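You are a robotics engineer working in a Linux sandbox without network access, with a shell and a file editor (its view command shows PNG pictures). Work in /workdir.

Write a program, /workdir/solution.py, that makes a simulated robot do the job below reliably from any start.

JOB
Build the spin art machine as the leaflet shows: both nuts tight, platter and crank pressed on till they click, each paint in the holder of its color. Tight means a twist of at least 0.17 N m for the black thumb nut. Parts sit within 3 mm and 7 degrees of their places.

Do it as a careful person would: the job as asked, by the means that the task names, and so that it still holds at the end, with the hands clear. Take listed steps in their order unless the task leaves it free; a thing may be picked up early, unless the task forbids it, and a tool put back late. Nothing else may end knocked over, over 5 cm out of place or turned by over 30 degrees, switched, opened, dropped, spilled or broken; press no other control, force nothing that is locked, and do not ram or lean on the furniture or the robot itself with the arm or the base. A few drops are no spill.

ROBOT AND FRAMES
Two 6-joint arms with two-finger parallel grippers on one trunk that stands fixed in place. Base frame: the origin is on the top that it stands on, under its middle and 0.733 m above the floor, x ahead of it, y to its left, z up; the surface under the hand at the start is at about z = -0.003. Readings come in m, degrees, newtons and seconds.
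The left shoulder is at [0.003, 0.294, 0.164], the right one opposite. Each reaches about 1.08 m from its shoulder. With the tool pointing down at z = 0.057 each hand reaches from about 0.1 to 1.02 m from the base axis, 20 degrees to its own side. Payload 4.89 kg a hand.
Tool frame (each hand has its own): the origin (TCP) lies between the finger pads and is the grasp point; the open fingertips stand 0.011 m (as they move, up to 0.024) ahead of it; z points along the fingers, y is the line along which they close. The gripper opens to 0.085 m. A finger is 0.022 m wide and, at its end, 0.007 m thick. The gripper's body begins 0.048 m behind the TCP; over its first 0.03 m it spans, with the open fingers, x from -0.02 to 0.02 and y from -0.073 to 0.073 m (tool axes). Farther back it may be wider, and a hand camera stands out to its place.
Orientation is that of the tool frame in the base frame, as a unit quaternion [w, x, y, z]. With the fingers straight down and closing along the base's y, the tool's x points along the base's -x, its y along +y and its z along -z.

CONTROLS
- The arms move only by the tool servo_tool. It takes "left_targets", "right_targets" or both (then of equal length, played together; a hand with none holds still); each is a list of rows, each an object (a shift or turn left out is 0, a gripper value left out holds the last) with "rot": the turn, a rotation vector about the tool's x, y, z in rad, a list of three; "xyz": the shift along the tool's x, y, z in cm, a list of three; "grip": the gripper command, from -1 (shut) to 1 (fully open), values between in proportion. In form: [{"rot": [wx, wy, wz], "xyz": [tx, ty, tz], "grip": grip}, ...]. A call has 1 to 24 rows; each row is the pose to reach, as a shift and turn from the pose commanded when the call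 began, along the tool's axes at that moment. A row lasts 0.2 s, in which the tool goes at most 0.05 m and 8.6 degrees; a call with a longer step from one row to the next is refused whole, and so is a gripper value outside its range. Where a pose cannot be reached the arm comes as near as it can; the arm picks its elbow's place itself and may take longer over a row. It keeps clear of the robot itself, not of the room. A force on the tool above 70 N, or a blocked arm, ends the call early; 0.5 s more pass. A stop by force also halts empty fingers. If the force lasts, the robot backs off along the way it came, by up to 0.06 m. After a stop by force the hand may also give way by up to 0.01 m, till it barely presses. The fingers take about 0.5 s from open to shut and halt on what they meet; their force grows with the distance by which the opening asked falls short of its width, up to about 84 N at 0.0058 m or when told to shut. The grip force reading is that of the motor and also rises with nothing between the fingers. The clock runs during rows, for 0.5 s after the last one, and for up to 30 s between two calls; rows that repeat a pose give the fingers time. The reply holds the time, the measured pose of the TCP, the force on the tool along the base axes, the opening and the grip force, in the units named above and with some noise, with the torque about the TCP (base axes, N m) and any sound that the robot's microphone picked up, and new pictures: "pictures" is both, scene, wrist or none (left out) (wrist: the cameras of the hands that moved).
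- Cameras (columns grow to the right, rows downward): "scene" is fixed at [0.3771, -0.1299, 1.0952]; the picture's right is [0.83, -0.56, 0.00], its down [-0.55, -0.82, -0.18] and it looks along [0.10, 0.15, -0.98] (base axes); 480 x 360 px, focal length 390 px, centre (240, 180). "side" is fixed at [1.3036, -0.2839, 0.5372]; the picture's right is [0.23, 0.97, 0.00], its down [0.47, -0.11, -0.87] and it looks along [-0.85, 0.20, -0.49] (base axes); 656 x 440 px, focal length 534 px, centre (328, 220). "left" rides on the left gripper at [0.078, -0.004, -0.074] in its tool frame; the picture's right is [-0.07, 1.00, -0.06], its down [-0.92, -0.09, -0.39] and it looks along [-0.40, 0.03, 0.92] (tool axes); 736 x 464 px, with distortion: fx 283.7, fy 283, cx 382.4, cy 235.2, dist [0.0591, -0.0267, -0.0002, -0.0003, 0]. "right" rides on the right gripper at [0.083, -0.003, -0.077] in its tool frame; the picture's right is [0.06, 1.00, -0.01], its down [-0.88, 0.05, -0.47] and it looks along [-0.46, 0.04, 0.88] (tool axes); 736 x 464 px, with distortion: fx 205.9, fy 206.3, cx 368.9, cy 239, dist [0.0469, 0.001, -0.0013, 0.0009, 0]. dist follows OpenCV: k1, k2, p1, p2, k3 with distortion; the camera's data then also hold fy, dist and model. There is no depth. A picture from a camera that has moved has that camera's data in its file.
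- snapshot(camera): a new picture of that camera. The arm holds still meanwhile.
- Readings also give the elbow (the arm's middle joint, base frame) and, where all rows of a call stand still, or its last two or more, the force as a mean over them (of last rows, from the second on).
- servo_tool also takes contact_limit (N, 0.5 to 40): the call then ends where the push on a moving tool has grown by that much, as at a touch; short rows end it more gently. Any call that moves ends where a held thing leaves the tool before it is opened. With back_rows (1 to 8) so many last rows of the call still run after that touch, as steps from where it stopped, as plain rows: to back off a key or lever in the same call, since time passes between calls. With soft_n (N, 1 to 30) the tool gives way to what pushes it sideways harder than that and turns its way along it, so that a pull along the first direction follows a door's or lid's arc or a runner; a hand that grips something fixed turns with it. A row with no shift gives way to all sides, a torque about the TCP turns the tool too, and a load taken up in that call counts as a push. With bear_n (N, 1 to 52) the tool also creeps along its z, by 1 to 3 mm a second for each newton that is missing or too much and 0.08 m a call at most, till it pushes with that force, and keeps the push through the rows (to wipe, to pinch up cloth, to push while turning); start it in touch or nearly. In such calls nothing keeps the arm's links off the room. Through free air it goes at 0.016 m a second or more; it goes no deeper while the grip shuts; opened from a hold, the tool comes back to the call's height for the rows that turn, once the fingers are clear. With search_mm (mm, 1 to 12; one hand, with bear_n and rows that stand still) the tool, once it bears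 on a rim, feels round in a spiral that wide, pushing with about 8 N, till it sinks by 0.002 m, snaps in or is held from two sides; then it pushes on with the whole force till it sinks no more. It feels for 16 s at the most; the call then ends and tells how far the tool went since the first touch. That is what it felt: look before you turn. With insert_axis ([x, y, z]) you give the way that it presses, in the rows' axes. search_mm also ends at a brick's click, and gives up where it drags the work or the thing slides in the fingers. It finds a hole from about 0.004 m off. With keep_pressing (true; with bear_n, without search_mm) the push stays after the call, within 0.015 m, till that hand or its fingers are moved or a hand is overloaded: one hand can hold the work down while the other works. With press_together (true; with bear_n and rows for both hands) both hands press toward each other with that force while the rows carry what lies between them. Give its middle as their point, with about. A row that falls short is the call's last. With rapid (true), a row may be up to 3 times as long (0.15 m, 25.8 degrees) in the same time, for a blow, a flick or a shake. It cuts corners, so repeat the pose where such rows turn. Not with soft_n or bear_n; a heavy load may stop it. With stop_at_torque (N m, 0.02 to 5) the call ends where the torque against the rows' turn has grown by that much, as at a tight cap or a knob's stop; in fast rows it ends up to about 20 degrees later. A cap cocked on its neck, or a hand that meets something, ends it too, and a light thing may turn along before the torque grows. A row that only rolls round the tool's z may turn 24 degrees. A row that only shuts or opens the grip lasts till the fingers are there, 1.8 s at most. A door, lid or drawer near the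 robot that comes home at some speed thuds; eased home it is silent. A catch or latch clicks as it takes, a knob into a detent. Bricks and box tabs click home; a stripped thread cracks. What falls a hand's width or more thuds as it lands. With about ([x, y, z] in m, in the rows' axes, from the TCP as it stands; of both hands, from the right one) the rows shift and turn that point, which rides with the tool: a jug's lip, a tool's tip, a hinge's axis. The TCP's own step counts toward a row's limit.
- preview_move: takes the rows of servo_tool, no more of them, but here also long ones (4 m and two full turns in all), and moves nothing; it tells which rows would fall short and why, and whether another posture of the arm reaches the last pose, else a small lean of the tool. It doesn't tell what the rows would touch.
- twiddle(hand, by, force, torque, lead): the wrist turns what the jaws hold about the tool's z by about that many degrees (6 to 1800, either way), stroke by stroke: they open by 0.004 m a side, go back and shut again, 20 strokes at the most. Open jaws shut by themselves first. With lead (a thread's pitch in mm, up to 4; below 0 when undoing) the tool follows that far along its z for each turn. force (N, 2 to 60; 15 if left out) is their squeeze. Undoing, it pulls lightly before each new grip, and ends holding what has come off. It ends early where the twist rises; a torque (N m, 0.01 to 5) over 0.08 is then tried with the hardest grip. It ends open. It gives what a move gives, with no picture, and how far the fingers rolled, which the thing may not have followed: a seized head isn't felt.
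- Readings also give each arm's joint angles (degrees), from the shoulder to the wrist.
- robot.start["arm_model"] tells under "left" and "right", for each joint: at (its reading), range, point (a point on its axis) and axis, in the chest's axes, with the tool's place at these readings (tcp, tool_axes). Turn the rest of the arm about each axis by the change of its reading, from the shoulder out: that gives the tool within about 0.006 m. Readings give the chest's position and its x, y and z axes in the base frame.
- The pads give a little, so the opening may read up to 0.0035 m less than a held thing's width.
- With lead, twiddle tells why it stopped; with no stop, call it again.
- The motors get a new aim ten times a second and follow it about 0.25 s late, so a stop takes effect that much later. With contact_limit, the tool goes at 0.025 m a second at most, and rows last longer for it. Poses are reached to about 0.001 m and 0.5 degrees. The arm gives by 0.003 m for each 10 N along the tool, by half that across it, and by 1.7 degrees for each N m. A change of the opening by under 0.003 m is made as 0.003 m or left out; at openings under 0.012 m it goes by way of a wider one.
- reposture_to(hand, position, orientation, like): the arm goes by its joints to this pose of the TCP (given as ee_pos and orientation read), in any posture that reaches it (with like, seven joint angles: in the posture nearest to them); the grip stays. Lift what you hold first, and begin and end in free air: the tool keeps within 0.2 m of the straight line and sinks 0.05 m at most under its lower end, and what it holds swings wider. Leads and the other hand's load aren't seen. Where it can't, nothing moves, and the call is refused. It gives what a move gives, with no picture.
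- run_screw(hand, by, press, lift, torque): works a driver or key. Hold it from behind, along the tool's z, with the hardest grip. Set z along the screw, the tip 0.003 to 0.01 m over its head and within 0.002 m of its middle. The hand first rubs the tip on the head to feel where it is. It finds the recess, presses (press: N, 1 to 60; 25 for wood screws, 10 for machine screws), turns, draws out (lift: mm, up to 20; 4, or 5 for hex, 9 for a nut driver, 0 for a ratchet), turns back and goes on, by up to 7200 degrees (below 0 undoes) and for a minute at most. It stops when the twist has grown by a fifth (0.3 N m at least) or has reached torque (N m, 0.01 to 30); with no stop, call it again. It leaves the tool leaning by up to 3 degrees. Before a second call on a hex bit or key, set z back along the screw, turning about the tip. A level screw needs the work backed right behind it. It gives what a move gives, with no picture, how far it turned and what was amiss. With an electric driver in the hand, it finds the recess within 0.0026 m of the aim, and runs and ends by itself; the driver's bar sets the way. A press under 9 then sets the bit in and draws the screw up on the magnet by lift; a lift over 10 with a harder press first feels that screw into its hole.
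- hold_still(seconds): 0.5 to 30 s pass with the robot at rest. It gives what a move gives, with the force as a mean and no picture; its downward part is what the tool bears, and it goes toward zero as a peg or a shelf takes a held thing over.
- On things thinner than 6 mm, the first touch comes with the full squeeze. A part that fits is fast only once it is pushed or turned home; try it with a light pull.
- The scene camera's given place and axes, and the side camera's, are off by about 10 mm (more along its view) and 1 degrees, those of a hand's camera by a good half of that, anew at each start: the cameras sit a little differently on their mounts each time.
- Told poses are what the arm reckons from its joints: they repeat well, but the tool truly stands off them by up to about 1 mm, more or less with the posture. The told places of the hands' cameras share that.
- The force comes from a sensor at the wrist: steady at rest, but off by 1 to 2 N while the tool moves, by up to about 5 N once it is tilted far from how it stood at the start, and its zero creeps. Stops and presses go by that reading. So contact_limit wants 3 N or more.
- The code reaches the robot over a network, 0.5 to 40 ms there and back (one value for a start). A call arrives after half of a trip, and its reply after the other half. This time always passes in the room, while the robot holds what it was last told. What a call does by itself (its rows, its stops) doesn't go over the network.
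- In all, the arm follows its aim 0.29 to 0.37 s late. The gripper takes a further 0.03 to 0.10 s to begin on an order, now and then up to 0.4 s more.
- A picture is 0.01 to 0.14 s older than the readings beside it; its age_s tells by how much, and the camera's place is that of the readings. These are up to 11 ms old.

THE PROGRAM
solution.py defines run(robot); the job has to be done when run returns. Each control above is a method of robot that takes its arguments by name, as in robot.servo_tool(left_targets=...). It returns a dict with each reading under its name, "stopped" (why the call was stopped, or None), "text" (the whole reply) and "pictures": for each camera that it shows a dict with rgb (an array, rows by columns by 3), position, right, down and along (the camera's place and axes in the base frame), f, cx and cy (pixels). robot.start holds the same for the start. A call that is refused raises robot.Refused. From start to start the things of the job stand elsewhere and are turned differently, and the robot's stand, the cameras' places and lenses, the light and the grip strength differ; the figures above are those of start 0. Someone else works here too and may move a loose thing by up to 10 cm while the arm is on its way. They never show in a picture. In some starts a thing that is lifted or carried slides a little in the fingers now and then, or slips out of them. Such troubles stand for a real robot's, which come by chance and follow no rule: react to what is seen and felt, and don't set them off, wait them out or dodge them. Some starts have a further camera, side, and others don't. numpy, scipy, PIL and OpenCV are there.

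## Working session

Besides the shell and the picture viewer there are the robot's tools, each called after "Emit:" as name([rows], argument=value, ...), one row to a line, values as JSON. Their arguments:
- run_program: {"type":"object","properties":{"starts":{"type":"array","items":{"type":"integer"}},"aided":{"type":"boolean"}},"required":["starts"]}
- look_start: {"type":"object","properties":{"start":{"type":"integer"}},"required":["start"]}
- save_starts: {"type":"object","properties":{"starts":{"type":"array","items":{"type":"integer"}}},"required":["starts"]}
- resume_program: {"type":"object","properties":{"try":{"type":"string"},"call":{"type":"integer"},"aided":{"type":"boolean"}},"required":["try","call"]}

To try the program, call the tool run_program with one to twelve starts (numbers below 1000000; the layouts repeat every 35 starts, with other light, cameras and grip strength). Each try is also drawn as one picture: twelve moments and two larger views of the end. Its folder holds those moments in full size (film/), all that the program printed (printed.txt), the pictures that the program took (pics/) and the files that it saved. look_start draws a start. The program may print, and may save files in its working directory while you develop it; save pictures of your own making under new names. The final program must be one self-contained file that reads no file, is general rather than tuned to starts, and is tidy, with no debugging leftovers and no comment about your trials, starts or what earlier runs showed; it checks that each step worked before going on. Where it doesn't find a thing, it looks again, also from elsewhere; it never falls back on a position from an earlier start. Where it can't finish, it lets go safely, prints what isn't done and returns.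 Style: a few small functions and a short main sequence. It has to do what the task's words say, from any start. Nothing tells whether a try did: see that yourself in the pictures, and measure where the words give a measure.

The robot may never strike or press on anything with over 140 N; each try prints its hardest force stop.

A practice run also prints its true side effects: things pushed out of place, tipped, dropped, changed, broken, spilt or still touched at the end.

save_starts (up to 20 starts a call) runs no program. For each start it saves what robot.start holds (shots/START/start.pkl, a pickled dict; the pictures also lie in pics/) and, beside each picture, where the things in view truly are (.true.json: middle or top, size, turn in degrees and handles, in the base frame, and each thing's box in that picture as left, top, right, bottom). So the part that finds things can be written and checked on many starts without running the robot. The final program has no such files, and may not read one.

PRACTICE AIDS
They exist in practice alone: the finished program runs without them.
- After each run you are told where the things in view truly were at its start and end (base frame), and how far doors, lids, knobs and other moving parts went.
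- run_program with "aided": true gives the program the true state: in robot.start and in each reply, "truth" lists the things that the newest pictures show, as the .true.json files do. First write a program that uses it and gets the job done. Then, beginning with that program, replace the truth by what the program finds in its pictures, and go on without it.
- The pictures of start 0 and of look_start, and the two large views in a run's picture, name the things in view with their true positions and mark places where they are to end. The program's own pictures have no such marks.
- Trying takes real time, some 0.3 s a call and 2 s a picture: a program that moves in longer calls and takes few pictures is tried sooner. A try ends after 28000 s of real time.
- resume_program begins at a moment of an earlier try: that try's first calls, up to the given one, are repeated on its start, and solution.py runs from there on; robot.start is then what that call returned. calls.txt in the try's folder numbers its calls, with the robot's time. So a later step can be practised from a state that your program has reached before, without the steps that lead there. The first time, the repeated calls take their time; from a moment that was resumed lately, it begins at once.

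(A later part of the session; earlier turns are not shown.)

```bash
cd /workdir/dev; wc -l src/*; cat src/a_geom.py; cat src/b_arm.py
```

```text
  245 src/a_geom.py
  165 src/b_arm.py
  287 src/c_vision.py
   70 src/d_parts.py
  256 src/e_bench.py
  402 src/f_job.py
 1425 total
"""Builds the spin art machine: gears, bridge, nuts, splash guard, platter, crank and paints.

Every part is a small solid model. The hand cameras are calibrated on the machine's base, parts are found by colour
and fitted to their edges in several pictures, and each step is checked by sight and touch before the next one.
Lengths are in m and angles in degrees unless a name or comment says otherwise. Poses are 4 x 4 matrices.
"""
import itertools
from contextlib import suppress
from copy import copy
from dataclasses import dataclass, field, replace
from functools import lru_cache

import cv2
import numpy as np
from scipy.spatial.transform import Rotation

MM = 0.001
X, Y, Z = np.eye(3)
norm = np.linalg.norm


class Trouble(Exception):
    """A step did not work."""


# ---------------------------------------------------------------- poses

def pose(position=(0, 0, 0), rotation=np.eye(3)):
    result = np.eye(4)
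    result[:3, :3], result[:3, 3] = rotation, position
    return result


def shift(x=0.0, y=0.0, z=0.0):
    return pose((x, y, z))


def nudge(six):
    """The pose for a shift and a rotation vector."""
    return pose(six[:3], cv2.Rodrigues(np.array(six[3:6], float))[0])


def turn(axis, degrees):
    return nudge(np.r_[0, 0, 0, np.radians(degrees) * np.asarray(axis)])


def inverse(frame):
    return pose(-frame[:3, :3].T @ frame[:3, 3], frame[:3, :3].T)


def apply(frame, points):
    return np.asarray(points) @ frame[:3, :3].T + frame[:3, 3]


def rotvec(frame):
    return Rotation.from_matrix(frame[:3, :3]).as_rotvec()


def unit(vectors):
    return vectors / np.maximum(norm(vectors, axis=-1, keepdims=True), 1e-12)


def heading(vector):
    return np.degrees(np.arctan2(vector[1], vector[0]))


def wrap(angle, period=360.0):
    return (angle + period / 2) % period - period / 2


def tilt(frame):
    return np.degrees(np.arccos(np.clip(frame[2, 2], -1, 1)))


def angle_between(one, other):
    return np.degrees(norm(rotvec(inverse(one) @ other)))


def swing(start, end):
    """The shortest turn that takes one direction to another."""
    axis = np.cross(start, end)
    return turn(unit(axis), np.degrees(np.arctan2(norm(axis), np.dot(start, end))))


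def turned_about(frame, rotation, point):
    return pose(point) @ rotation @ pose(-np.asarray(point)) @ frame


def circle(angles):
    return np.stack([np.cos(angles), np.sin(angles)], -1)


def at_height(points, z):
    return np.c_[points, np.broadcast_to(z, len(points))]


def top(rated, count=1):
    return sorted(rated, key=lambda pair: -pair[0])[:count]


def cheapest(priced, surcharge):
    """The lowest total and its choice among (price, choice) pairs; the surcharge is reckoned only while it matters."""
    best = np.inf, None
    for price, choice in sorted(priced, key=lambda pair: pair[0]):
        if price >= best[0]:
            break
        best = min(best, (price + surcharge(choice), choice), key=lambda pair: pair[0])
    return best


# ---------------------------------------------------------------- solid models

TOOTH_DEPTH, TOOTH_FOOT, TOOTH_TIP = 6.3, 2.7, 1.4


@dataclass(frozen=True)
class Prism:
    """An upright piece of a model, in mm: a rounded box, cylinder, tube or toothed wheel, or a flat ring mark."""
    r: float
    z0: float
    z1: float
    x: float = 0.0
    y: float = 0.0
    hx: float = 0.0
    hy: float = 0.0
    bore: float = 0.0
    teeth: int = 0
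    coloured: bool = True

    @lru_cache(None)
    def outline(self):
        """Points round the cross-section, and the outline's direction at each."""
        if self.teeth:
            points, along = self.tooth_outline()
        elif self.hx:
            sides = circle(np.arange(4) * np.pi / 2)
            along = np.repeat(sides[:, ::-1], 16, 0)
            points = np.repeat(sides, 16, 0) * (self.hx + self.r, self.hy + self.r)
            points += along * np.tile(np.linspace(-0.95, 0.95, 16), 4)[:, None] * (self.hx, self.hy)
        else:
            out = circle(np.linspace(0, 2 * np.pi, 12 if self.r < 5 else 32 if self.r < 25 else 72, endpoint=False))
            points, along = out * self.r, out[:, ::-1] * (-1, 1)
        if self.bore:
            out = circle(np.linspace(0, 2 * np.pi, 16 if self.bore < 5 else 32, endpoint=False))
            points, along = np.r_[points, out * self.bore], np.r_[along, out[:, ::-1] * (-1, 1)]
        return points + (self.x, self.y), along

    def tooth_outline(self):
        foot, tip = complex(self.r - TOOTH_DEPTH, TOOTH_FOOT), complex(self.r, TOOTH_TIP)
        flank = foot + (tip - foot) * np.array([0.4, 0.7])
        spin = np.exp(2j * np.pi * np.arange(self.teeth) / self.teeth)[:, None]
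        points = (spin * np.r_[flank, flank.conj(), self.r]).ravel()
        along = (spin * np.r_[[tip - foot] * 2, [(tip - foot).conjugate()] * 2, 1j]).ravel()
        return np.c_[points.real, points.imag], unit(np.c_[along.real, along.imag])

    def edges(self, eye):
        """Points on the rims and on the contour seen from the eye, with their directions."""
        flat, along = self.outline()
        levels = [self.z1] if self.z0 == self.z1 else [self.z0, self.z1]
        if self.teeth:
            levels = [self.z1 if eye[2] > self.z0 else self.z0]
        points, directions = [at_height(flat, z) for z in levels], [at_height(along, 0)] * len(levels)
        offset = eye[:2] - (self.x, self.y)
        if not (self.hx or self.teeth) and self.z1 - self.z0 > 5.5 and norm(offset) > self.r:
            spread = np.arccos(self.r / norm(offset))
            sides = circle(np.arctan2(offset[1], offset[0]) + np.array([-spread, spread])) * self.r + (self.x, self.y)
            for share in np.linspace(0.15, 0.85, 8 if self.z1 - self.z0 > 12.5 else 3):
                points.append(at_height(sides, self.z0 + share * (self.z1 - self.z0)))
                directions.append([Z, Z])
        return np.concatenate(points), np.concatenate(directions)

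    def distance(self, points):
        """Signed distance of points from the surface."""
        dx, dy = abs(points[..., 0] - self.x) - self.hx, abs(points[..., 1] - self.y) - self.hy
        radial = np.hypot(np.maximum(dx, 0), np.maximum(dy, 0)) + np.minimum(np.maximum(dx, dy), 0)
        across = np.maximum(radial - self.r, self.bore - radial) if self.bore else radial - self.r
        along = np.maximum(self.z0 - points[..., 2], points[..., 2] - self.z1)
        return np.hypot(np.maximum(across, 0), np.maximum(along, 0)) + np.minimum(np.maximum(across, along), 0)

    def hides(self, points, eye):
        """Which of the points this piece covers, seen from the eye."""
        half = np.array([self.hx + self.r, self.hy + self.r, (self.z1 - self.z0) / 2])
        middle = np.array([self.x, self.y, (self.z0 + self.z1) / 2])
        rays = eye - points + 1e-9
        a, b = (middle - half - points) / rays, (middle + half - points) / rays
        enter, leave = np.minimum(a, b).max(1).clip(0, 1), np.maximum(a, b).min(1).clip(0, 1)
        hit = leave > enter
        if hit.any():
            steps = np.linspace(enter[hit], leave[hit], 30 if self.bore else 12)[..., None]
            hit[hit] = self.distance(points[hit] + steps * rays[hit]).min(0) < -0.15
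        return hit


@lru_cache(None)
def surface(shape, spacing):
    """Points on a model's sides, in rings at most so many mm apart."""
    return np.concatenate([at_height(p.outline()[0][::2], z) for p in shape
                           for z in np.linspace(p.z0, p.z1, 2 + int((p.z1 - p.z0) / spacing))])


@dataclass(eq=False)
class Body:
    """A model at a pose. Its scale takes the model's mm to m; the arms keep its margin away from it."""
    name: str
    shape: tuple
    frame: np.ndarray = field(default_factory=pose)
    scale: float = MM
    margin: float = 0.004

    @property
    def position(self):
        return self.frame[:3, 3]

    @property
    def middle(self):
        points = self.points()
        return (points.min(0) + points.max(0)) / 2

    def point(self, x=0.0, y=0.0, z=0.0):
        return self.to_world(np.array([x, y, z]))

    def to_world(self, points):
        return apply(self.frame, points * self.scale)

    def to_model(self, points):
        return apply(inverse(self.frame), points) / self.scale

    def at(self, frame):
        return replace(self, frame=frame)

    def points(self, spacing=np.inf):
        return self.to_world(surface(self.shape, spacing))

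    def distance(self, points):
        local = self.to_model(points)
        return np.min([p.distance(local) for p in self.shape], 0) * self.scale

    def hides(self, points, eye):
        local, eye = self.to_model(points), self.to_model(eye)
        return np.any([p.hides(local, eye) for p in self.shape if p.z1 > p.z0], 0)

    def edges(self, eye):
        """Edge points and directions in the model's own frame."""
        points, directions = zip(*[p.edges(self.to_model(eye)) for p in self.shape])
        return np.concatenate(points), np.concatenate(directions)
# ---------------------------------------------------------------- arms

DOWN = turn(Y, 180)
WIDE = 0.085
ROLL_LIMIT = 165
UPPER_ARM, FOREARM, SIDE_OFFSET, WRIST_LINK, HAND_LENGTH = 0.425, 0.392, 0.134, 0.1, 0.242
LINK_RADII = np.repeat([0.065, 0.05, 0.055, 0.04, 0.045, 0.045], 16)
FINGER = (0, 38, 22, 7.4), (8, 40, 22, 14), (39, 70, 39, 32)  # mm from and to behind the tip, width, thickness
PALM = (Prism(0, -95, -46, hx=20, hy=68), Prism(43, -280, -67), Prism(0, -118, -82, x=-45, hx=15, hy=22),
        Prism(0, -115, -63, x=75, hx=37, hy=25))


def tip_reach(gap):
    """How far the fingertips stand ahead of the TCP."""
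    return np.sqrt(0.05715 ** 2 - (gap / 2 - 0.006) ** 2) - 0.03315


def hand_model(tool, gap):
    gap = round(float(gap), 3)
    half, tip = gap / 2 / MM, tip_reach(gap) / MM
    fingers = tuple(Prism(0, tip - back, tip - front, y=side * (half + thick / 2), hx=wide / 2, hy=thick / 2)
                    for front, back, wide, thick in FINGER for side in (-1, 1))
    return Body("hand", fingers + PALM, tool, margin=0.04)


class Arm:
    """One arm: its readings, its reach and its moves. The load is the held part, in the tool's frame."""

    def __init__(self, robot, side):
        self.robot, self.side, self.reply = robot, side, robot.start
        self.sign = -1 if side == "left" else 1
        self.hub = np.add(robot.start["arm_model"][side]["point"][0], robot.start["chest position"])
        self.mount, self.grey = np.zeros(6), np.full(3, 90.0)
        self.load, self.load_seen, self.rest, self.clicks = None, None, self.tool, 0

    def read(self, name):
        return np.array(self.reply[f"{self.side}_{name}"], float)

    @property
    def tool(self):
        return pose(self.read("ee_pos"), Rotation.from_quat(np.roll(self.read("orientation"), -1)).as_matrix())

    @property
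    def gap(self):
        return float(self.read("finger_gap"))

    @property
    def held(self):
        return self.load.at(self.tool @ self.load.frame)

    def directions(self, position, pointing):
        """The way the arm faces, its inner side and the way of its wrist link."""
        wrist = position - HAND_LENGTH * pointing - self.hub
        aside = np.arcsin(min(1.0, SIDE_OFFSET / norm(wrist[:2])))
        ahead = np.r_[circle(np.arctan2(wrist[1], wrist[0]) - self.sign * aside), 0]
        inward = self.sign * np.cross(Z, ahead)
        return ahead, inward, -self.sign * unit(np.cross(inward, pointing))

    def roll(self, tool):
        link = self.directions(tool[:3, 3], tool[:3, 2])[2]
        return -heading(-link @ tool[:3, :3])

    def rolled(self, position, pointing, roll):
        """The tool's pose with the last joint at this angle."""
        back = -self.directions(position, pointing)[2]
        return pose(position, np.c_[back, np.cross(pointing, back), pointing]) @ turn(Z, roll)

    def links(self, tool):
        """Points along the arm's links, or None where the pose is out of reach."""
        ahead, inward, link = self.directions(tool[:3, 3], tool[:3, 2])
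        wrist, offset = tool[:3, 3] - HAND_LENGTH * tool[:3, 2] - self.hub, SIDE_OFFSET * inward
        end = wrist - WRIST_LINK * link - offset
        span = norm(end)
        if not 0.14 < span < 0.8 or norm(wrist[:2]) < 0.19 or abs(self.roll(tool)) > ROLL_LIMIT + 3:
            return None
        rise = np.arctan2(end[2], end @ ahead)
        rise += np.arccos((UPPER_ARM ** 2 + span ** 2 - FOREARM ** 2) / (2 * UPPER_ARM * span))
        elbow = UPPER_ARM * (np.cos(rise) * ahead + np.sin(rise) * Z)
        starts = [0 * offset, 1.03 * offset, elbow + offset, elbow, end, end + offset]
        ends = [1.18 * offset, elbow + offset, elbow, end, end + offset, wrist]
        return self.hub + np.linspace(starts, ends, 16, axis=1).reshape(-1, 3)

    def envelope(self):
        """The room that the arm takes while its hand rolls where it is."""
        links = zip(self.links(self.tool)[::3] / MM, LINK_RADII[::3] / MM)
        x, y, z = self.tool[:3, 3] / MM
        hand = Prism(70, z, z + 280, x, y), Prism(115, z + 55, z + 125, x, y)
        return Body("arm", hand + tuple(Prism(r, z - r, z + r, x, y) for (x, y, z), r in links), margin=0.03)

    def crowding(self, tool, obstacles, gap=None, extra=0.0, with_load=False):
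        """By how many mm in all the arm at this pose comes within the obstacles' margins."""
        links = self.links(tool)
        if links is None:
            return 1000.0
        points = [links, hand_model(tool, self.gap if gap is None else gap).points(14)]
        if with_load and self.load:
            points.append(apply(tool, self.load.points(14)))
        own = np.r_[links[:32:3], [self.hub - 0.08 * Z]]
        total = max(0.0, 0.115 - norm(points[1][::7, None] - own, axis=2).min())
        points = np.concatenate(points)
        radii = np.r_[LINK_RADII, np.full(len(points) - len(links), extra)]
        for body in obstacles:
            size = abs(surface(body.shape, np.inf)).max() * body.scale
            near = (abs(points - body.position).max(1) - radii) < 1.5 * size + body.margin
            total += (body.margin + radii[near] - body.distance(points[near])).max(initial=0) if near.any() else 0
        return total / MM

    def between(self, start, goal, step=0.04, step_turn=8.0):
        """Poses that lead from start to goal without taking the wrist past its stops."""
        ends = np.array([np.r_[p[:3, 3], p[:3, 2], self.roll(p)] for p in (start, goal)])
        count = 1 + int(norm(ends[1, :3] - ends[0, :3]) / step)
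        while True:
            path = [self.rolled(v[:3], unit(v[3:6]), v[6]) for v in np.linspace(*ends, count + 1)]
            widest = max(map(angle_between, path, path[1:]))
            if widest <= step_turn or count > 100:
                return path[1:]
            count = 1 + int(count * widest / step_turn)

    def send(self, rows, **options):
        """Plays rows. Tells whether a stop that was asked for ended them."""
        self.reply = self.robot.servo_tool(**{f"{self.side}_targets": rows}, **options)
        self.clicks += any(sound in str(self.reply.get("heard")) for sound in ("snap", "click"))
        stop = self.reply["stopped"] or ""
        if "out of reach" in self.reply["text"] or "blocked" in stop or "left the" in stop or (stop and not options):
            raise Trouble(f"the {self.side} arm was stopped: {stop or 'out of reach'}")
        return bool(stop)

    def follow(self, path, gap=None, **options):
        grip = {} if gap is None else {"grip": float(np.clip(2 * gap / WIDE - 1, -1, 1))}
        for first in range(0, len(path), 24):
            steps = [inverse(self.tool) @ p for p in path[first:first + 24]]
            if self.send([{"xyz": (100 * s[:3, 3]).tolist(), "rot": rotvec(s).tolist(), **grip} for s in steps],
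                         **options):
                return True
        return False

    def move(self, goal, gap=None, step=0.04, **options):
        return self.follow(self.between(self.tool, goal, step) + [goal] * 2, gap, **options)

    def spin(self, roll, step=22.0, sink=0.0, **options):
        """Rolls the tool about its own axis till the last joint is at this angle."""
        by = roll - self.roll(self.tool)
        shares = [*np.linspace(0, 1, 2 + int(abs(by) / step))[1:], 1.0, 1.0]
        return self.send([{"rot": [0, 0, float(np.radians(by) * s)], "xyz": [0, 0, float(100 * sink * s)]}
                          for s in shares], **options)

    def set_gap(self, gap):
        self.send([{"grip": float(np.clip(2 * gap / WIDE - 1, -1, 1))}] * 2)

    def travel(self, goal, obstacles, gap=None):
        """Goes up, across and down to the goal, as low as is safe."""
        start = self.tool
        heights = np.arange(min(start[2, 3], goal[2, 3]), 0.5, 0.025)
        routes = [(10 * z, [shift(z=max(0, z - p[2, 3])) @ p for p in (start, goal)]) for z in heights]
        widest = max(self.gap, gap or 0)
        rise, drop = cheapest(routes, lambda route: max(
            self.crowding(p, obstacles, widest, 0.015, True) for p in route[:1] + self.between(*route, 0.025, 20)))[1]
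        if rise[2, 3] > start[2, 3] + MM:
            self.move(rise)
        self.move(drop, gap)
        if drop[2, 3] > goal[2, 3] + MM:
            self.move(goal)

    def look(self):
        return View(self.robot.snapshot(camera=self.side)["pictures"][self.side], self, self.tool, self.gap)
```

```bash
cd /workdir/dev; cat src/c_vision.py; cat src/d_parts.py
```

```text
# ---------------------------------------------------------------- seeing

CELL = 0.004
GROUND = np.stack(np.meshgrid(np.arange(-0.1, 1.1, CELL), np.arange(-0.75, 0.75, CELL), indexing="ij"), -1)
FREE = (0.01, 0.01, 0.01, 0.3, 0.3, 0.3)
LEVEL = (0.02, 0.02, 0.0005, 0.0, 0.0, 0.2)


def sample(image, pixels):
    pixels = np.asarray(pixels, np.float32)
    values = cv2.remap(image, pixels.reshape(len(pixels), -1, 2), None, cv2.INTER_LINEAR)
    return values.reshape(pixels.shape[:-1] + image.shape[2:])


def grown(mask, pixels):
    return cv2.dilate(mask.astype(np.uint8), cv2.getStructuringElement(cv2.MORPH_ELLIPSE, (2 * pixels + 1,) * 2)) > 0


class View:
    """A picture of a hand camera. The arm's mount corrects the camera's told place."""

    def __init__(self, picture, arm, tool, gap):
        axes = np.c_[picture["right"], picture["down"], picture["along"]]
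        self.arm, self.told = arm, pose(picture["position"], Rotation.from_matrix(axes).as_matrix())
        self.focal = np.array([picture["f"], picture.get("fy", picture["f"])])
        self.centre, self.lens = np.array([picture["cx"], picture["cy"]]), picture.get("dist", np.zeros(5))
        self.image = cv2.GaussianBlur(picture["rgb"].astype(np.float32), (0, 0), 0.7)
        self.hand, self.clear = hand_model(tool, gap), np.zeros(self.image.shape[:2], np.float32)
        self.mask_hand()

    def mask_hand(self):
        self.clear[3:-3, 3:-3] = ~grown(self.silhouette(self.hand), 7)[3:-3, 3:-3]

    @property
    def eye(self):
        return apply(self.told, self.arm.mount[:3])

    def project(self, points):
        local = apply(inverse(self.told @ nudge(self.arm.mount)), points)
        depth = np.maximum(local[..., 2], 0.005)
        x, y = local[..., 0] / depth, local[..., 1] / depth
        k1, k2, p1, p2, k3 = self.lens
        square = np.minimum(x * x + y * y, 1.2 * norm(self.centre / self.focal) ** 2)
        gain = 1 + square * (k1 + square * (k2 + square * k3)) + 2 * (p1 * y + p2 * x)
        return np.stack([x * gain + p2 * square, y * gain + p1 * square], -1) * self.focal + self.centre

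    def silhouette(self, body, coloured_only=False):
        mask = np.zeros(self.image.shape[:2], np.uint8)
        for piece in body.shape:
            points = body.to_world(surface((piece,), np.inf))
            if (piece.coloured or not coloured_only) and apply(inverse(self.told), points)[:, 2].min() > 0:
                cv2.fillConvexPoly(mask, cv2.convexHull((16 * self.project(points)).astype(np.int32)), 1, shift=4)
        return mask > 0

    def without(self, bodies):
        """The same picture with these bodies masked out."""
        view = copy(self)
        view.clear = self.clear * ~grown(sum(map(self.silhouette, bodies), 0 * self.clear), 3)
        return view

    def shows(self, points):
        return sample(self.clear, self.project(points)) > 0.99


def ground_map(views, images, z):
    """The images seen from above on the level z, as a mean over the views; NaN where none shows."""
    points = at_height(GROUND.reshape(-1, 2), z).reshape(*GROUND.shape[:2], 3)
    total = sum(sample(np.dstack([image * view.clear, view.clear]), view.project(points))
                for view, image in zip(views, images))
    return total[..., 0] / np.where(total[..., 1] > 0.5, total[..., 1], np.nan)


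def scan(views, feature, body, near, yaws, least=0.2):
    """Slides and turns a flat body from the origin to where the feature steps up most across its outline."""
    plate, images = body.shape[0], [feature(view) for view in views]
    rings = [body.to_world(at_height(replace(plate, r=by).outline()[0][::2], plate.z1)) for by in (-22, -9, 7, 18)]
    levels, level = np.unique(np.round(np.array(rings)[..., 2], 2), return_inverse=True)
    maps = np.array([ground_map(views, images, z) for z in levels])
    places = GROUND[norm(GROUND - near[:2], axis=-1) < 0.22][::2]
    scores = []
    for yaw in yaws:
        cells = np.rint((places[:, None, None] + apply(turn(Z, yaw), rings)[..., :2] - GROUND[0, 0]) / CELL)
        i, j = np.moveaxis(cells.astype(int).clip(0, np.array(GROUND.shape[:2]) - 1), -1, 0)
        values = maps[level.reshape(4, -1), i, j]
        scores.append(np.nan_to_num(np.tanh(4 * (values[:, :2] - values[:, 2:]))).mean((1, 2)))
    yaw, place = np.unravel_index(np.argmax(scores), np.shape(scores))
    if np.max(scores) < least:
        raise Trouble(f"the {body.name} is not in sight")
    return body.at(shift(*places[place]) @ turn(Z, yaws[yaw]) @ body.frame)


def visible_edges(view, body, most=2000):
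    """The body's edge points that are in sight, with their pixels and the edges' normals there."""
    points, along = (values[::1 + len(values) // most] for values in body.edges(view.eye))
    world = body.to_world(points)
    pixels = view.project(world)
    normals = unit(view.project(body.to_world(points + 0.3 * along)) - pixels)[:, ::-1] * (1, -1)
    seen = (sample(view.clear, pixels) > 0.99) & ~body.hides(world, view.eye)
    return points[seen], pixels[seen], normals[seen]


def find_edges(view, body, reach):
    """For each edge point in sight: the point, the nearest clear edge in the picture, its normal and its strength."""
    points, pixels, normals = visible_edges(view, body)
    if not len(points):
        return points, pixels, normals, np.zeros(0)
    steps = np.arange(-reach - 1, reach + 1.1, 0.5)
    colours = np.sqrt(sample(view.image, pixels[:, None] + normals[:, None] * steps[:, None]) + 10)
    slope, steps = norm(colours[:, 2:] - colours[:, :-2], axis=-1), steps[2:-2]
    before, at, after = slope[:, :-2], slope[:, 1:-1], slope[:, 2:]
    peaks = at * (at > before) * (at >= after)
    best = np.arange(len(points)), (peaks * np.exp(-1.4 * (steps / reach) ** 2)).argmax(1)
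    offsets = steps[best[1]] + (0.25 * (before - after) / np.minimum(before - 2 * at + after, -1e-6))[best].clip(-1, 1)
    strength = ramp(peaks[best] - 1.5 * slope.min(1), 0.1, 0.55)
    return points, pixels + normals * offsets[:, None], normals, strength


def misses(body, views, edges):
    return np.concatenate([((view.project(body.to_world(points)) - pixels) * normals).sum(1)
                           for view, (points, pixels, normals, _) in zip(views, edges)])


def improve(errors, guess, weights, tolerance):
    """One robust Gauss-Newton step, with a unit pull of each unknown toward zero."""
    now = errors(guess)
    slopes = np.array([(errors(guess + 1e-3 * e) - now) / 1e-3 for e in np.eye(len(guess))]).T
    step = 0 * guess
    for _ in range(6):
        trusted = slopes.T * weights / (1 + ((now + slopes @ step) / tolerance) ** 2)
        step = -np.linalg.solve(trusted @ slopes + np.eye(len(guess)), trusted @ now + guess)
    return guess + step


def fit(body, views, reaches=(5, 4, 3, 2, 2), slack=FREE, about=None):
    """Moves the body onto its edges. The slack says how far its pose may go, then its scale and the camera's mount."""
    arm, slack = views[0].arm, np.r_[slack, np.zeros(13 - len(slack))]
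    mount, spread, about = arm.mount, np.diag(slack)[:, slack > 0], body.frame if about is None else about

    def varied(unknowns):
        change = spread @ unknowns
        arm.mount = mount + change[7:]
        frame = about @ nudge(change[:6]) @ inverse(about) @ body.frame
        return replace(body, frame=frame, scale=body.scale * (1 + change[6]))

    guess = np.zeros(spread.shape[1])
    for reach in reaches:
        edges = [find_edges(view, varied(guess), reach) for view in views]
        weights = np.concatenate([edge[3] for edge in edges])
        guess = improve(lambda unknowns: misses(varied(unknowns), views, edges), guess, weights, reach / 4)
    return varied(guess)


def support(body, views):
    """The share of the body's edges that the pictures show."""
    shares = []
    for view in views:
        edges = find_edges(view, body, 2)
        shares.append(edges[3] @ np.exp(-misses(body, [view], [edges]) ** 2) / (len(edges[3]) + 3))
    return np.mean(shares)


def ramp(values, low, high):
    return ((values - low) / (high - low)).clip(0, 1)


@dataclass(frozen=True)
class Colour:
    """A hue with its tolerance, and ramps of saturation and of brightness against the grey board."""
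    hue: float
    tolerance: float
    saturation: tuple
    brightness: tuple = (0.1, 0.3)

    def __call__(self, view):
        balanced = (view.image / view.arm.grey * (0.94, 0.97, 1.04)).astype(np.float32)
        hue, saturation, brightness = cv2.split(cv2.cvtColor(balanced, cv2.COLOR_RGB2HSV))
        likeness = ramp(abs(wrap(hue - self.hue)), self.tolerance, self.tolerance / 2)
        return likeness * ramp(saturation, *self.saturation) * ramp(brightness, *self.brightness)


def edge_maps(view, blur):
    """How clear an edge runs across each of eight directions, at each pixel."""
    dy, dx = np.gradient(np.sqrt(view.image + 10), axis=(0, 1))
    xx, xy, yy = (dx * dx).sum(2), (dx * dy).sum(2), (dy * dy).sum(2)
    maps = np.array([c * c * xx + 2 * c * s * xy + s * s * yy for c, s in circle(np.arange(8) * np.pi / 8).tolist()])
    maps = (maps / (maps.max(0) + 1e-6)) ** 3 * ramp(np.sqrt(maps.max(0)), 0.12, 0.7) * view.clear
    return np.array([cv2.GaussianBlur(m - 0.5 * maps.mean(0), (0, 0), blur) for m in maps])


def rating(body, views, tints):
    """Near 1 where the body has its edges and its colour, and that colour ends with it."""
    plain = replace(body, shape=tuple(p for p in body.shape if not p.coloured))
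    inside, outside = [], []
    for view, tint in zip(views, tints):
        shown = view.silhouette(body)
        inside.append(tint[shown & ~view.silhouette(plain) & (view.clear > 0)])
        outside.append(tint[grown(shown, 7) & ~grown(shown, 1) & (view.clear > 0)])
    inside, outside = (np.concatenate([*values, [0]]).mean() for values in (inside, outside))
    return support(body, views) * min(1.0, 1.6 * inside) * ramp(inside - outside, 0, 0.25) * (1 - 0.3 * outside)


def patches(views, tints, z, size, allowed):
    """Where the colour stands out from its surroundings, the clearest place first."""
    seen = np.nan_to_num(ground_map(views, tints, z))
    contrast = cv2.GaussianBlur(seen, (0, 0), 0.25 * size / CELL) - cv2.GaussianBlur(seen, (0, 0), 0.6 * size / CELL)
    peaks = (contrast >= cv2.dilate(contrast, np.ones((9, 9)))) & (contrast > 0.03) & allowed
    return at_height(GROUND[peaks][np.argsort(-contrast[peaks])], z)


class Finder:
    """Finds how a part lies at a spot: upright first, then turned any way, each tried at all places near the spot."""

    def __init__(self, body, colour, spot, levels, views, ground):
        self.body, self.spot, self.views, self.ground = body, spot, views, ground
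        offsets = np.arange(-20, 21, 2) * MM
        places = np.array(list(itertools.product(offsets, offsets, levels - spot[2])))
        self.places = places[norm(places[:, :2], axis=1) <= offsets[-1]]
        self.afloat = abs(self.clearance(spot + self.places)) > 0.003
        self.tints = [colour(view) * view.clear for view in views]
        self.cues = [np.r_[edge_maps(view, view.focal[0] * MM / norm(view.eye - spot)), [tint]]
                     for view, tint in zip(views, self.tints)]

    def probe(self, view, cues, points, layers):
        """The mean of the cues at these points, for each of the places."""
        pixels = view.project(points[:, None] + MM * np.eye(4, 3)).transpose(2, 0, 1)
        pixels[..., :3] = (pixels[..., :3] - pixels[..., 3:]) / MM
        columns, rows = (np.float32(pixels) @ np.float32(at_height(self.places, 1).T) + 0.5).astype(np.int32)
        rows += np.int32(np.reshape(layers, (-1, 1)) * cues.shape[1])
        return cues.take(rows * cues.shape[2] + columns, mode="clip").sum(0) / (len(points) + 3)

    def clearance(self, points):
        return np.min([solid.distance(points) for solid in self.ground], 0)

    def place(self, rotation, score=0.0):
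        """The best match of the part turned this way."""
        body = self.body.at(rotation)
        body = body.at(pose(self.spot - np.r_[body.middle[:2], body.points()[:, 2].min()]) @ rotation)
        core = replace(body, shape=tuple(replace(p, r=p.r - 2, teeth=0, bore=0) for p in body.shape if p.coloured))
        core = core.points(12)
        for view, cues in zip(self.views, self.cues):
            points, _, normals = visible_edges(view, body, most=120)
            layers = np.rint(np.arctan2(normals[:, 1], normals[:, 0]) * 8 / np.pi).astype(int) % 8
            score = score + self.probe(view, cues, body.to_world(points), layers)
            score = score + 0.2 * self.probe(view, cues, core[::1 + len(core) // 25], 8)
        return score.max(), body.at(pose(self.places[score.argmax()]) @ body.frame)

    def rate(self, body):
        resting = np.interp(self.clearance(body.points()).min() / MM, (-12, -3, 5, 15), (0.3, 1, 1, 0.7))
        return rating(body, self.views, self.tints) * resting

    def polish(self, body, slack):
        body = fit(body, self.views, (4, 3, 3, 2, 2), slack)
        if self.body.shape[0].teeth:
            spun = [body.at(body.frame @ turn(Z, yaw)) for yaw in range(0, 180, 2)]
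            body = fit(max(spun, key=lambda b: support(b, self.views[:2])), self.views, (3, 2, 2), slack)
        return self.rate(body), body

    def upright(self):
        matches = [self.place(turn(Z, yaw), -1.0 * self.afloat) for yaw in range(0, 360, 15)]
        return self.polish(top(matches)[0][1], LEVEL)

    def any_way(self, upright, effort):
        random = np.random.default_rng(effort)
        families = [[turn(apply(turn(Z, yaw), X), 5) @ upright.frame for yaw in range(0, 360, 30)]]
        families += [[turn(Z, yaw) @ turn(X, tip) for yaw in range(0, 360, 15)]
                     for tip in (15, 90, -90, 120, -120, 180)[:6 if effort else 3]]
        families += [[pose(rotation=r) for r in Rotation.random(60, random).as_matrix()] for _ in range(3 * effort)]
        leaders = []
        for turns in families:
            matches = top([self.place(rotation) for rotation in turns], 3)
            for spread in (0.25, 0.18, 0.1) if effort else ():
                turns = [body.frame @ nudge(np.r_[0, 0, 0, random.normal(0, spread, 3)]) for _, body in matches * 4]
                matches = top(matches + [self.place(rotation) for rotation in turns], 3)
            leaders.append(matches[0])
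        best = top([self.polish(body, FREE) for _, body in top(leaders, 5 if effort else 2)])[0]
        for jolt in random.normal(0, [0.001] * 3 + [0.12] * 3, (5 * effort, 6)):
            jolted = best[1].at(turned_about(best[1].frame, nudge(jolt), best[1].middle))
            best = top([best, self.polish(jolted, FREE)])[0]
        return best

    def best(self, effort):
        upright = self.upright()
        if upright[0] > 0.55:
            return upright
        other = self.any_way(upright[1], effort)
        log('   up %.2f any %.2f t%.0f' % (upright[0], other[0], tilt(other[1].frame)))  #D
        return upright if upright[0] + 0.4 * max(0, upright[0] - 0.2) > other[0] else other
# ---------------------------------------------------------------- the kit and the workplace, in mm

P = Prism
PIN_X, POST_X, HOLDER_X, HOLDER_Y, PLATE, BRIDGE_TOP = 54.8, 137.6, (-100.3, -55.2, -10.0), -72.2, 15.7, 42.0
BASE = (P(2, -PLATE, 0, y=-20, hx=155.5, hy=71.7),
        *[P(11.9, 0, 0, x=x) for x in (-PIN_X, 0, PIN_X)],
        *[P(3, 0, height, x=x) for x, height in ((-PIN_X, 25), (0, 39), (PIN_X, 25))],
        *[P(16, 0, 14, x=x, y=HOLDER_Y, bore=12.3) for x in HOLDER_X],
        *[P(r, z0, z1, x=x) for x in (-POST_X, POST_X) for r, z0, z1 in ((10, 0, 32), (3, 32, 55))])
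BRIDGE = (P(0.5, 0, 10, hx=152, hy=18.7), *[P(9.1, 10, 10, x=x) for x in (-PIN_X, PIN_X)],
          *[P(2.9, 10, 10, x=x) for x in (-POST_X, 0, POST_X)])
PURPLE = P(17.8, 0, 9, teeth=10), P(8.8, 9, 51.5), P(3.2, 51.5, 60, coloured=False)
GREEN = P(42, 0, 8.3, teeth=26), P(18, 8.3, 18.4, teeth=10), P(8, 18.4, 30.5, bore=2.9)
ORANGE = P(42, 9.5, 17.7, teeth=26), P(11, 0, 9.5), P(8.7, 17.7, 51.5), P(3.2, 51.5, 60, coloured=False)
GUARD = P(52.2, 0, 28.8, bore=48.6), P(48.8, 0, 2.3, bore=9.6)
PLATTER = P(39.4, 0, 4.2), P(7.6, 4.2, 25.3)
DROPPER = P(11.9, 0, 38.4), P(7.3, 42.5, 50.4, coloured=False), P(2.1, 50.4, 60, coloured=False)
NUT = P(12.3, 4.8, 15.6, bore=2.9), P(7.7, 0, 4.8, bore=3.1)
CRANK = P(8.8, 0, 13.3), P(7.6, 0, 33.3, x=33), P(0.3, 0, 7.8, x=16.5, hx=16.5, hy=5.5)

BOARD = (P(0, -100, 0, hx=430, hy=170),)
MAT = (P(0, -1, 0, hx=425, hy=165),)
TABLE = (P(0, -300, -12, hx=3000, hy=3000),)
LEAFLET = (P(0, -2, 0, y=150, hx=210, hy=150),)
LEAFLET_LEAN = shift(y=-0.094) @ turn(X, 62)
LEAFLET_PROP = (P(0, 0, 200, y=30, hx=175, hy=30),)
TRUNK = P(40, 0, 1200), P(60, 0, 110)
ARM_FOOT = (P(80, 0, 230),)


@dataclass(frozen=True)
class Grip:
    """A place for the fingers: their lowest point, the width between them and the step between closing directions."""
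    z: float
    width: float
    x: float = 0.0
    aside: float = 0.0
    step: int = 15


@dataclass(frozen=True)
class Part:
    """A part and its seat on the base. It first meets its pin at the height entry, and fits at these turns."""
    shape: tuple
    colour: Colour
    grips: tuple
    seat: tuple
    entry: float
    turns: range = range(0, 360, 15)
    stands_off: float = 0.0
    soft: bool = False


RED, BLACK = Colour(0, 18, (0.4, 0.65)), Colour(0, 360, (0.5, 0.3), (1.1, 0.45))
YELLOW, BLUE = Colour(45, 16, (0.55, 0.8), (0.4, 0.8)), Colour(226, 22, (0.3, 0.55))
PARTS = {
    "bridge": Part(BRIDGE, Colour(22, 16, (0.25, 0.5)), (Grip(2, 38.4, step=180),), (0, 0, 32), 60, range(0, 360, 180)),
    "splash guard": Part(GUARD, Colour(191, 24, (0.35, 0.6)), (Grip(10, 4, aside=50.2),), (PIN_X, 0, BRIDGE_TOP), 60),
    "green gear": Part(GREEN, Colour(135, 36, (0.2, 0.4)), (Grip(20, 16),), (0, 0, 0), 40),
    "purple gear": Part(PURPLE, Colour(268, 28, (0.25, 0.45)), (Grip(28, 17.6),), (PIN_X, 0, 0), 27),
    "platter": Part(PLATTER, Colour(0, 360, (0.24, 0.13), (1.35, 1.7)), (Grip(6, 15.4),), (PIN_X, 0, 52), 60,
                    stands_off=1.5),
    "crank": Part(CRANK, RED, (Grip(2.5, 17.6, step=180), Grip(10, 15.4, x=33), Grip(15, 15.4, x=33)),
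                  (-PIN_X, 0, 52), 60, range(1), stands_off=1.5),
    "orange gear": Part(ORANGE, Colour(27, 14, (0.3, 0.8), (0.5, 1.0)), (Grip(28, 17.6),), (-PIN_X, 0, 0), 27),
    **{f"{name} paint": Part(DROPPER, colour, (Grip(18, 23.8),), (x, HOLDER_Y, 0), 15, soft=True)
       for name, colour, x in zip(("red", "yellow", "blue"), (RED, YELLOW, BLUE), HOLDER_X)},
    **{f"{name} nut": Part(NUT, BLACK, (Grip(4, 24.8),), (x, 0, BRIDGE_TOP), 55, stands_off=7)
       for name, x in (("first", -POST_X), ("second", POST_X))},
}
```

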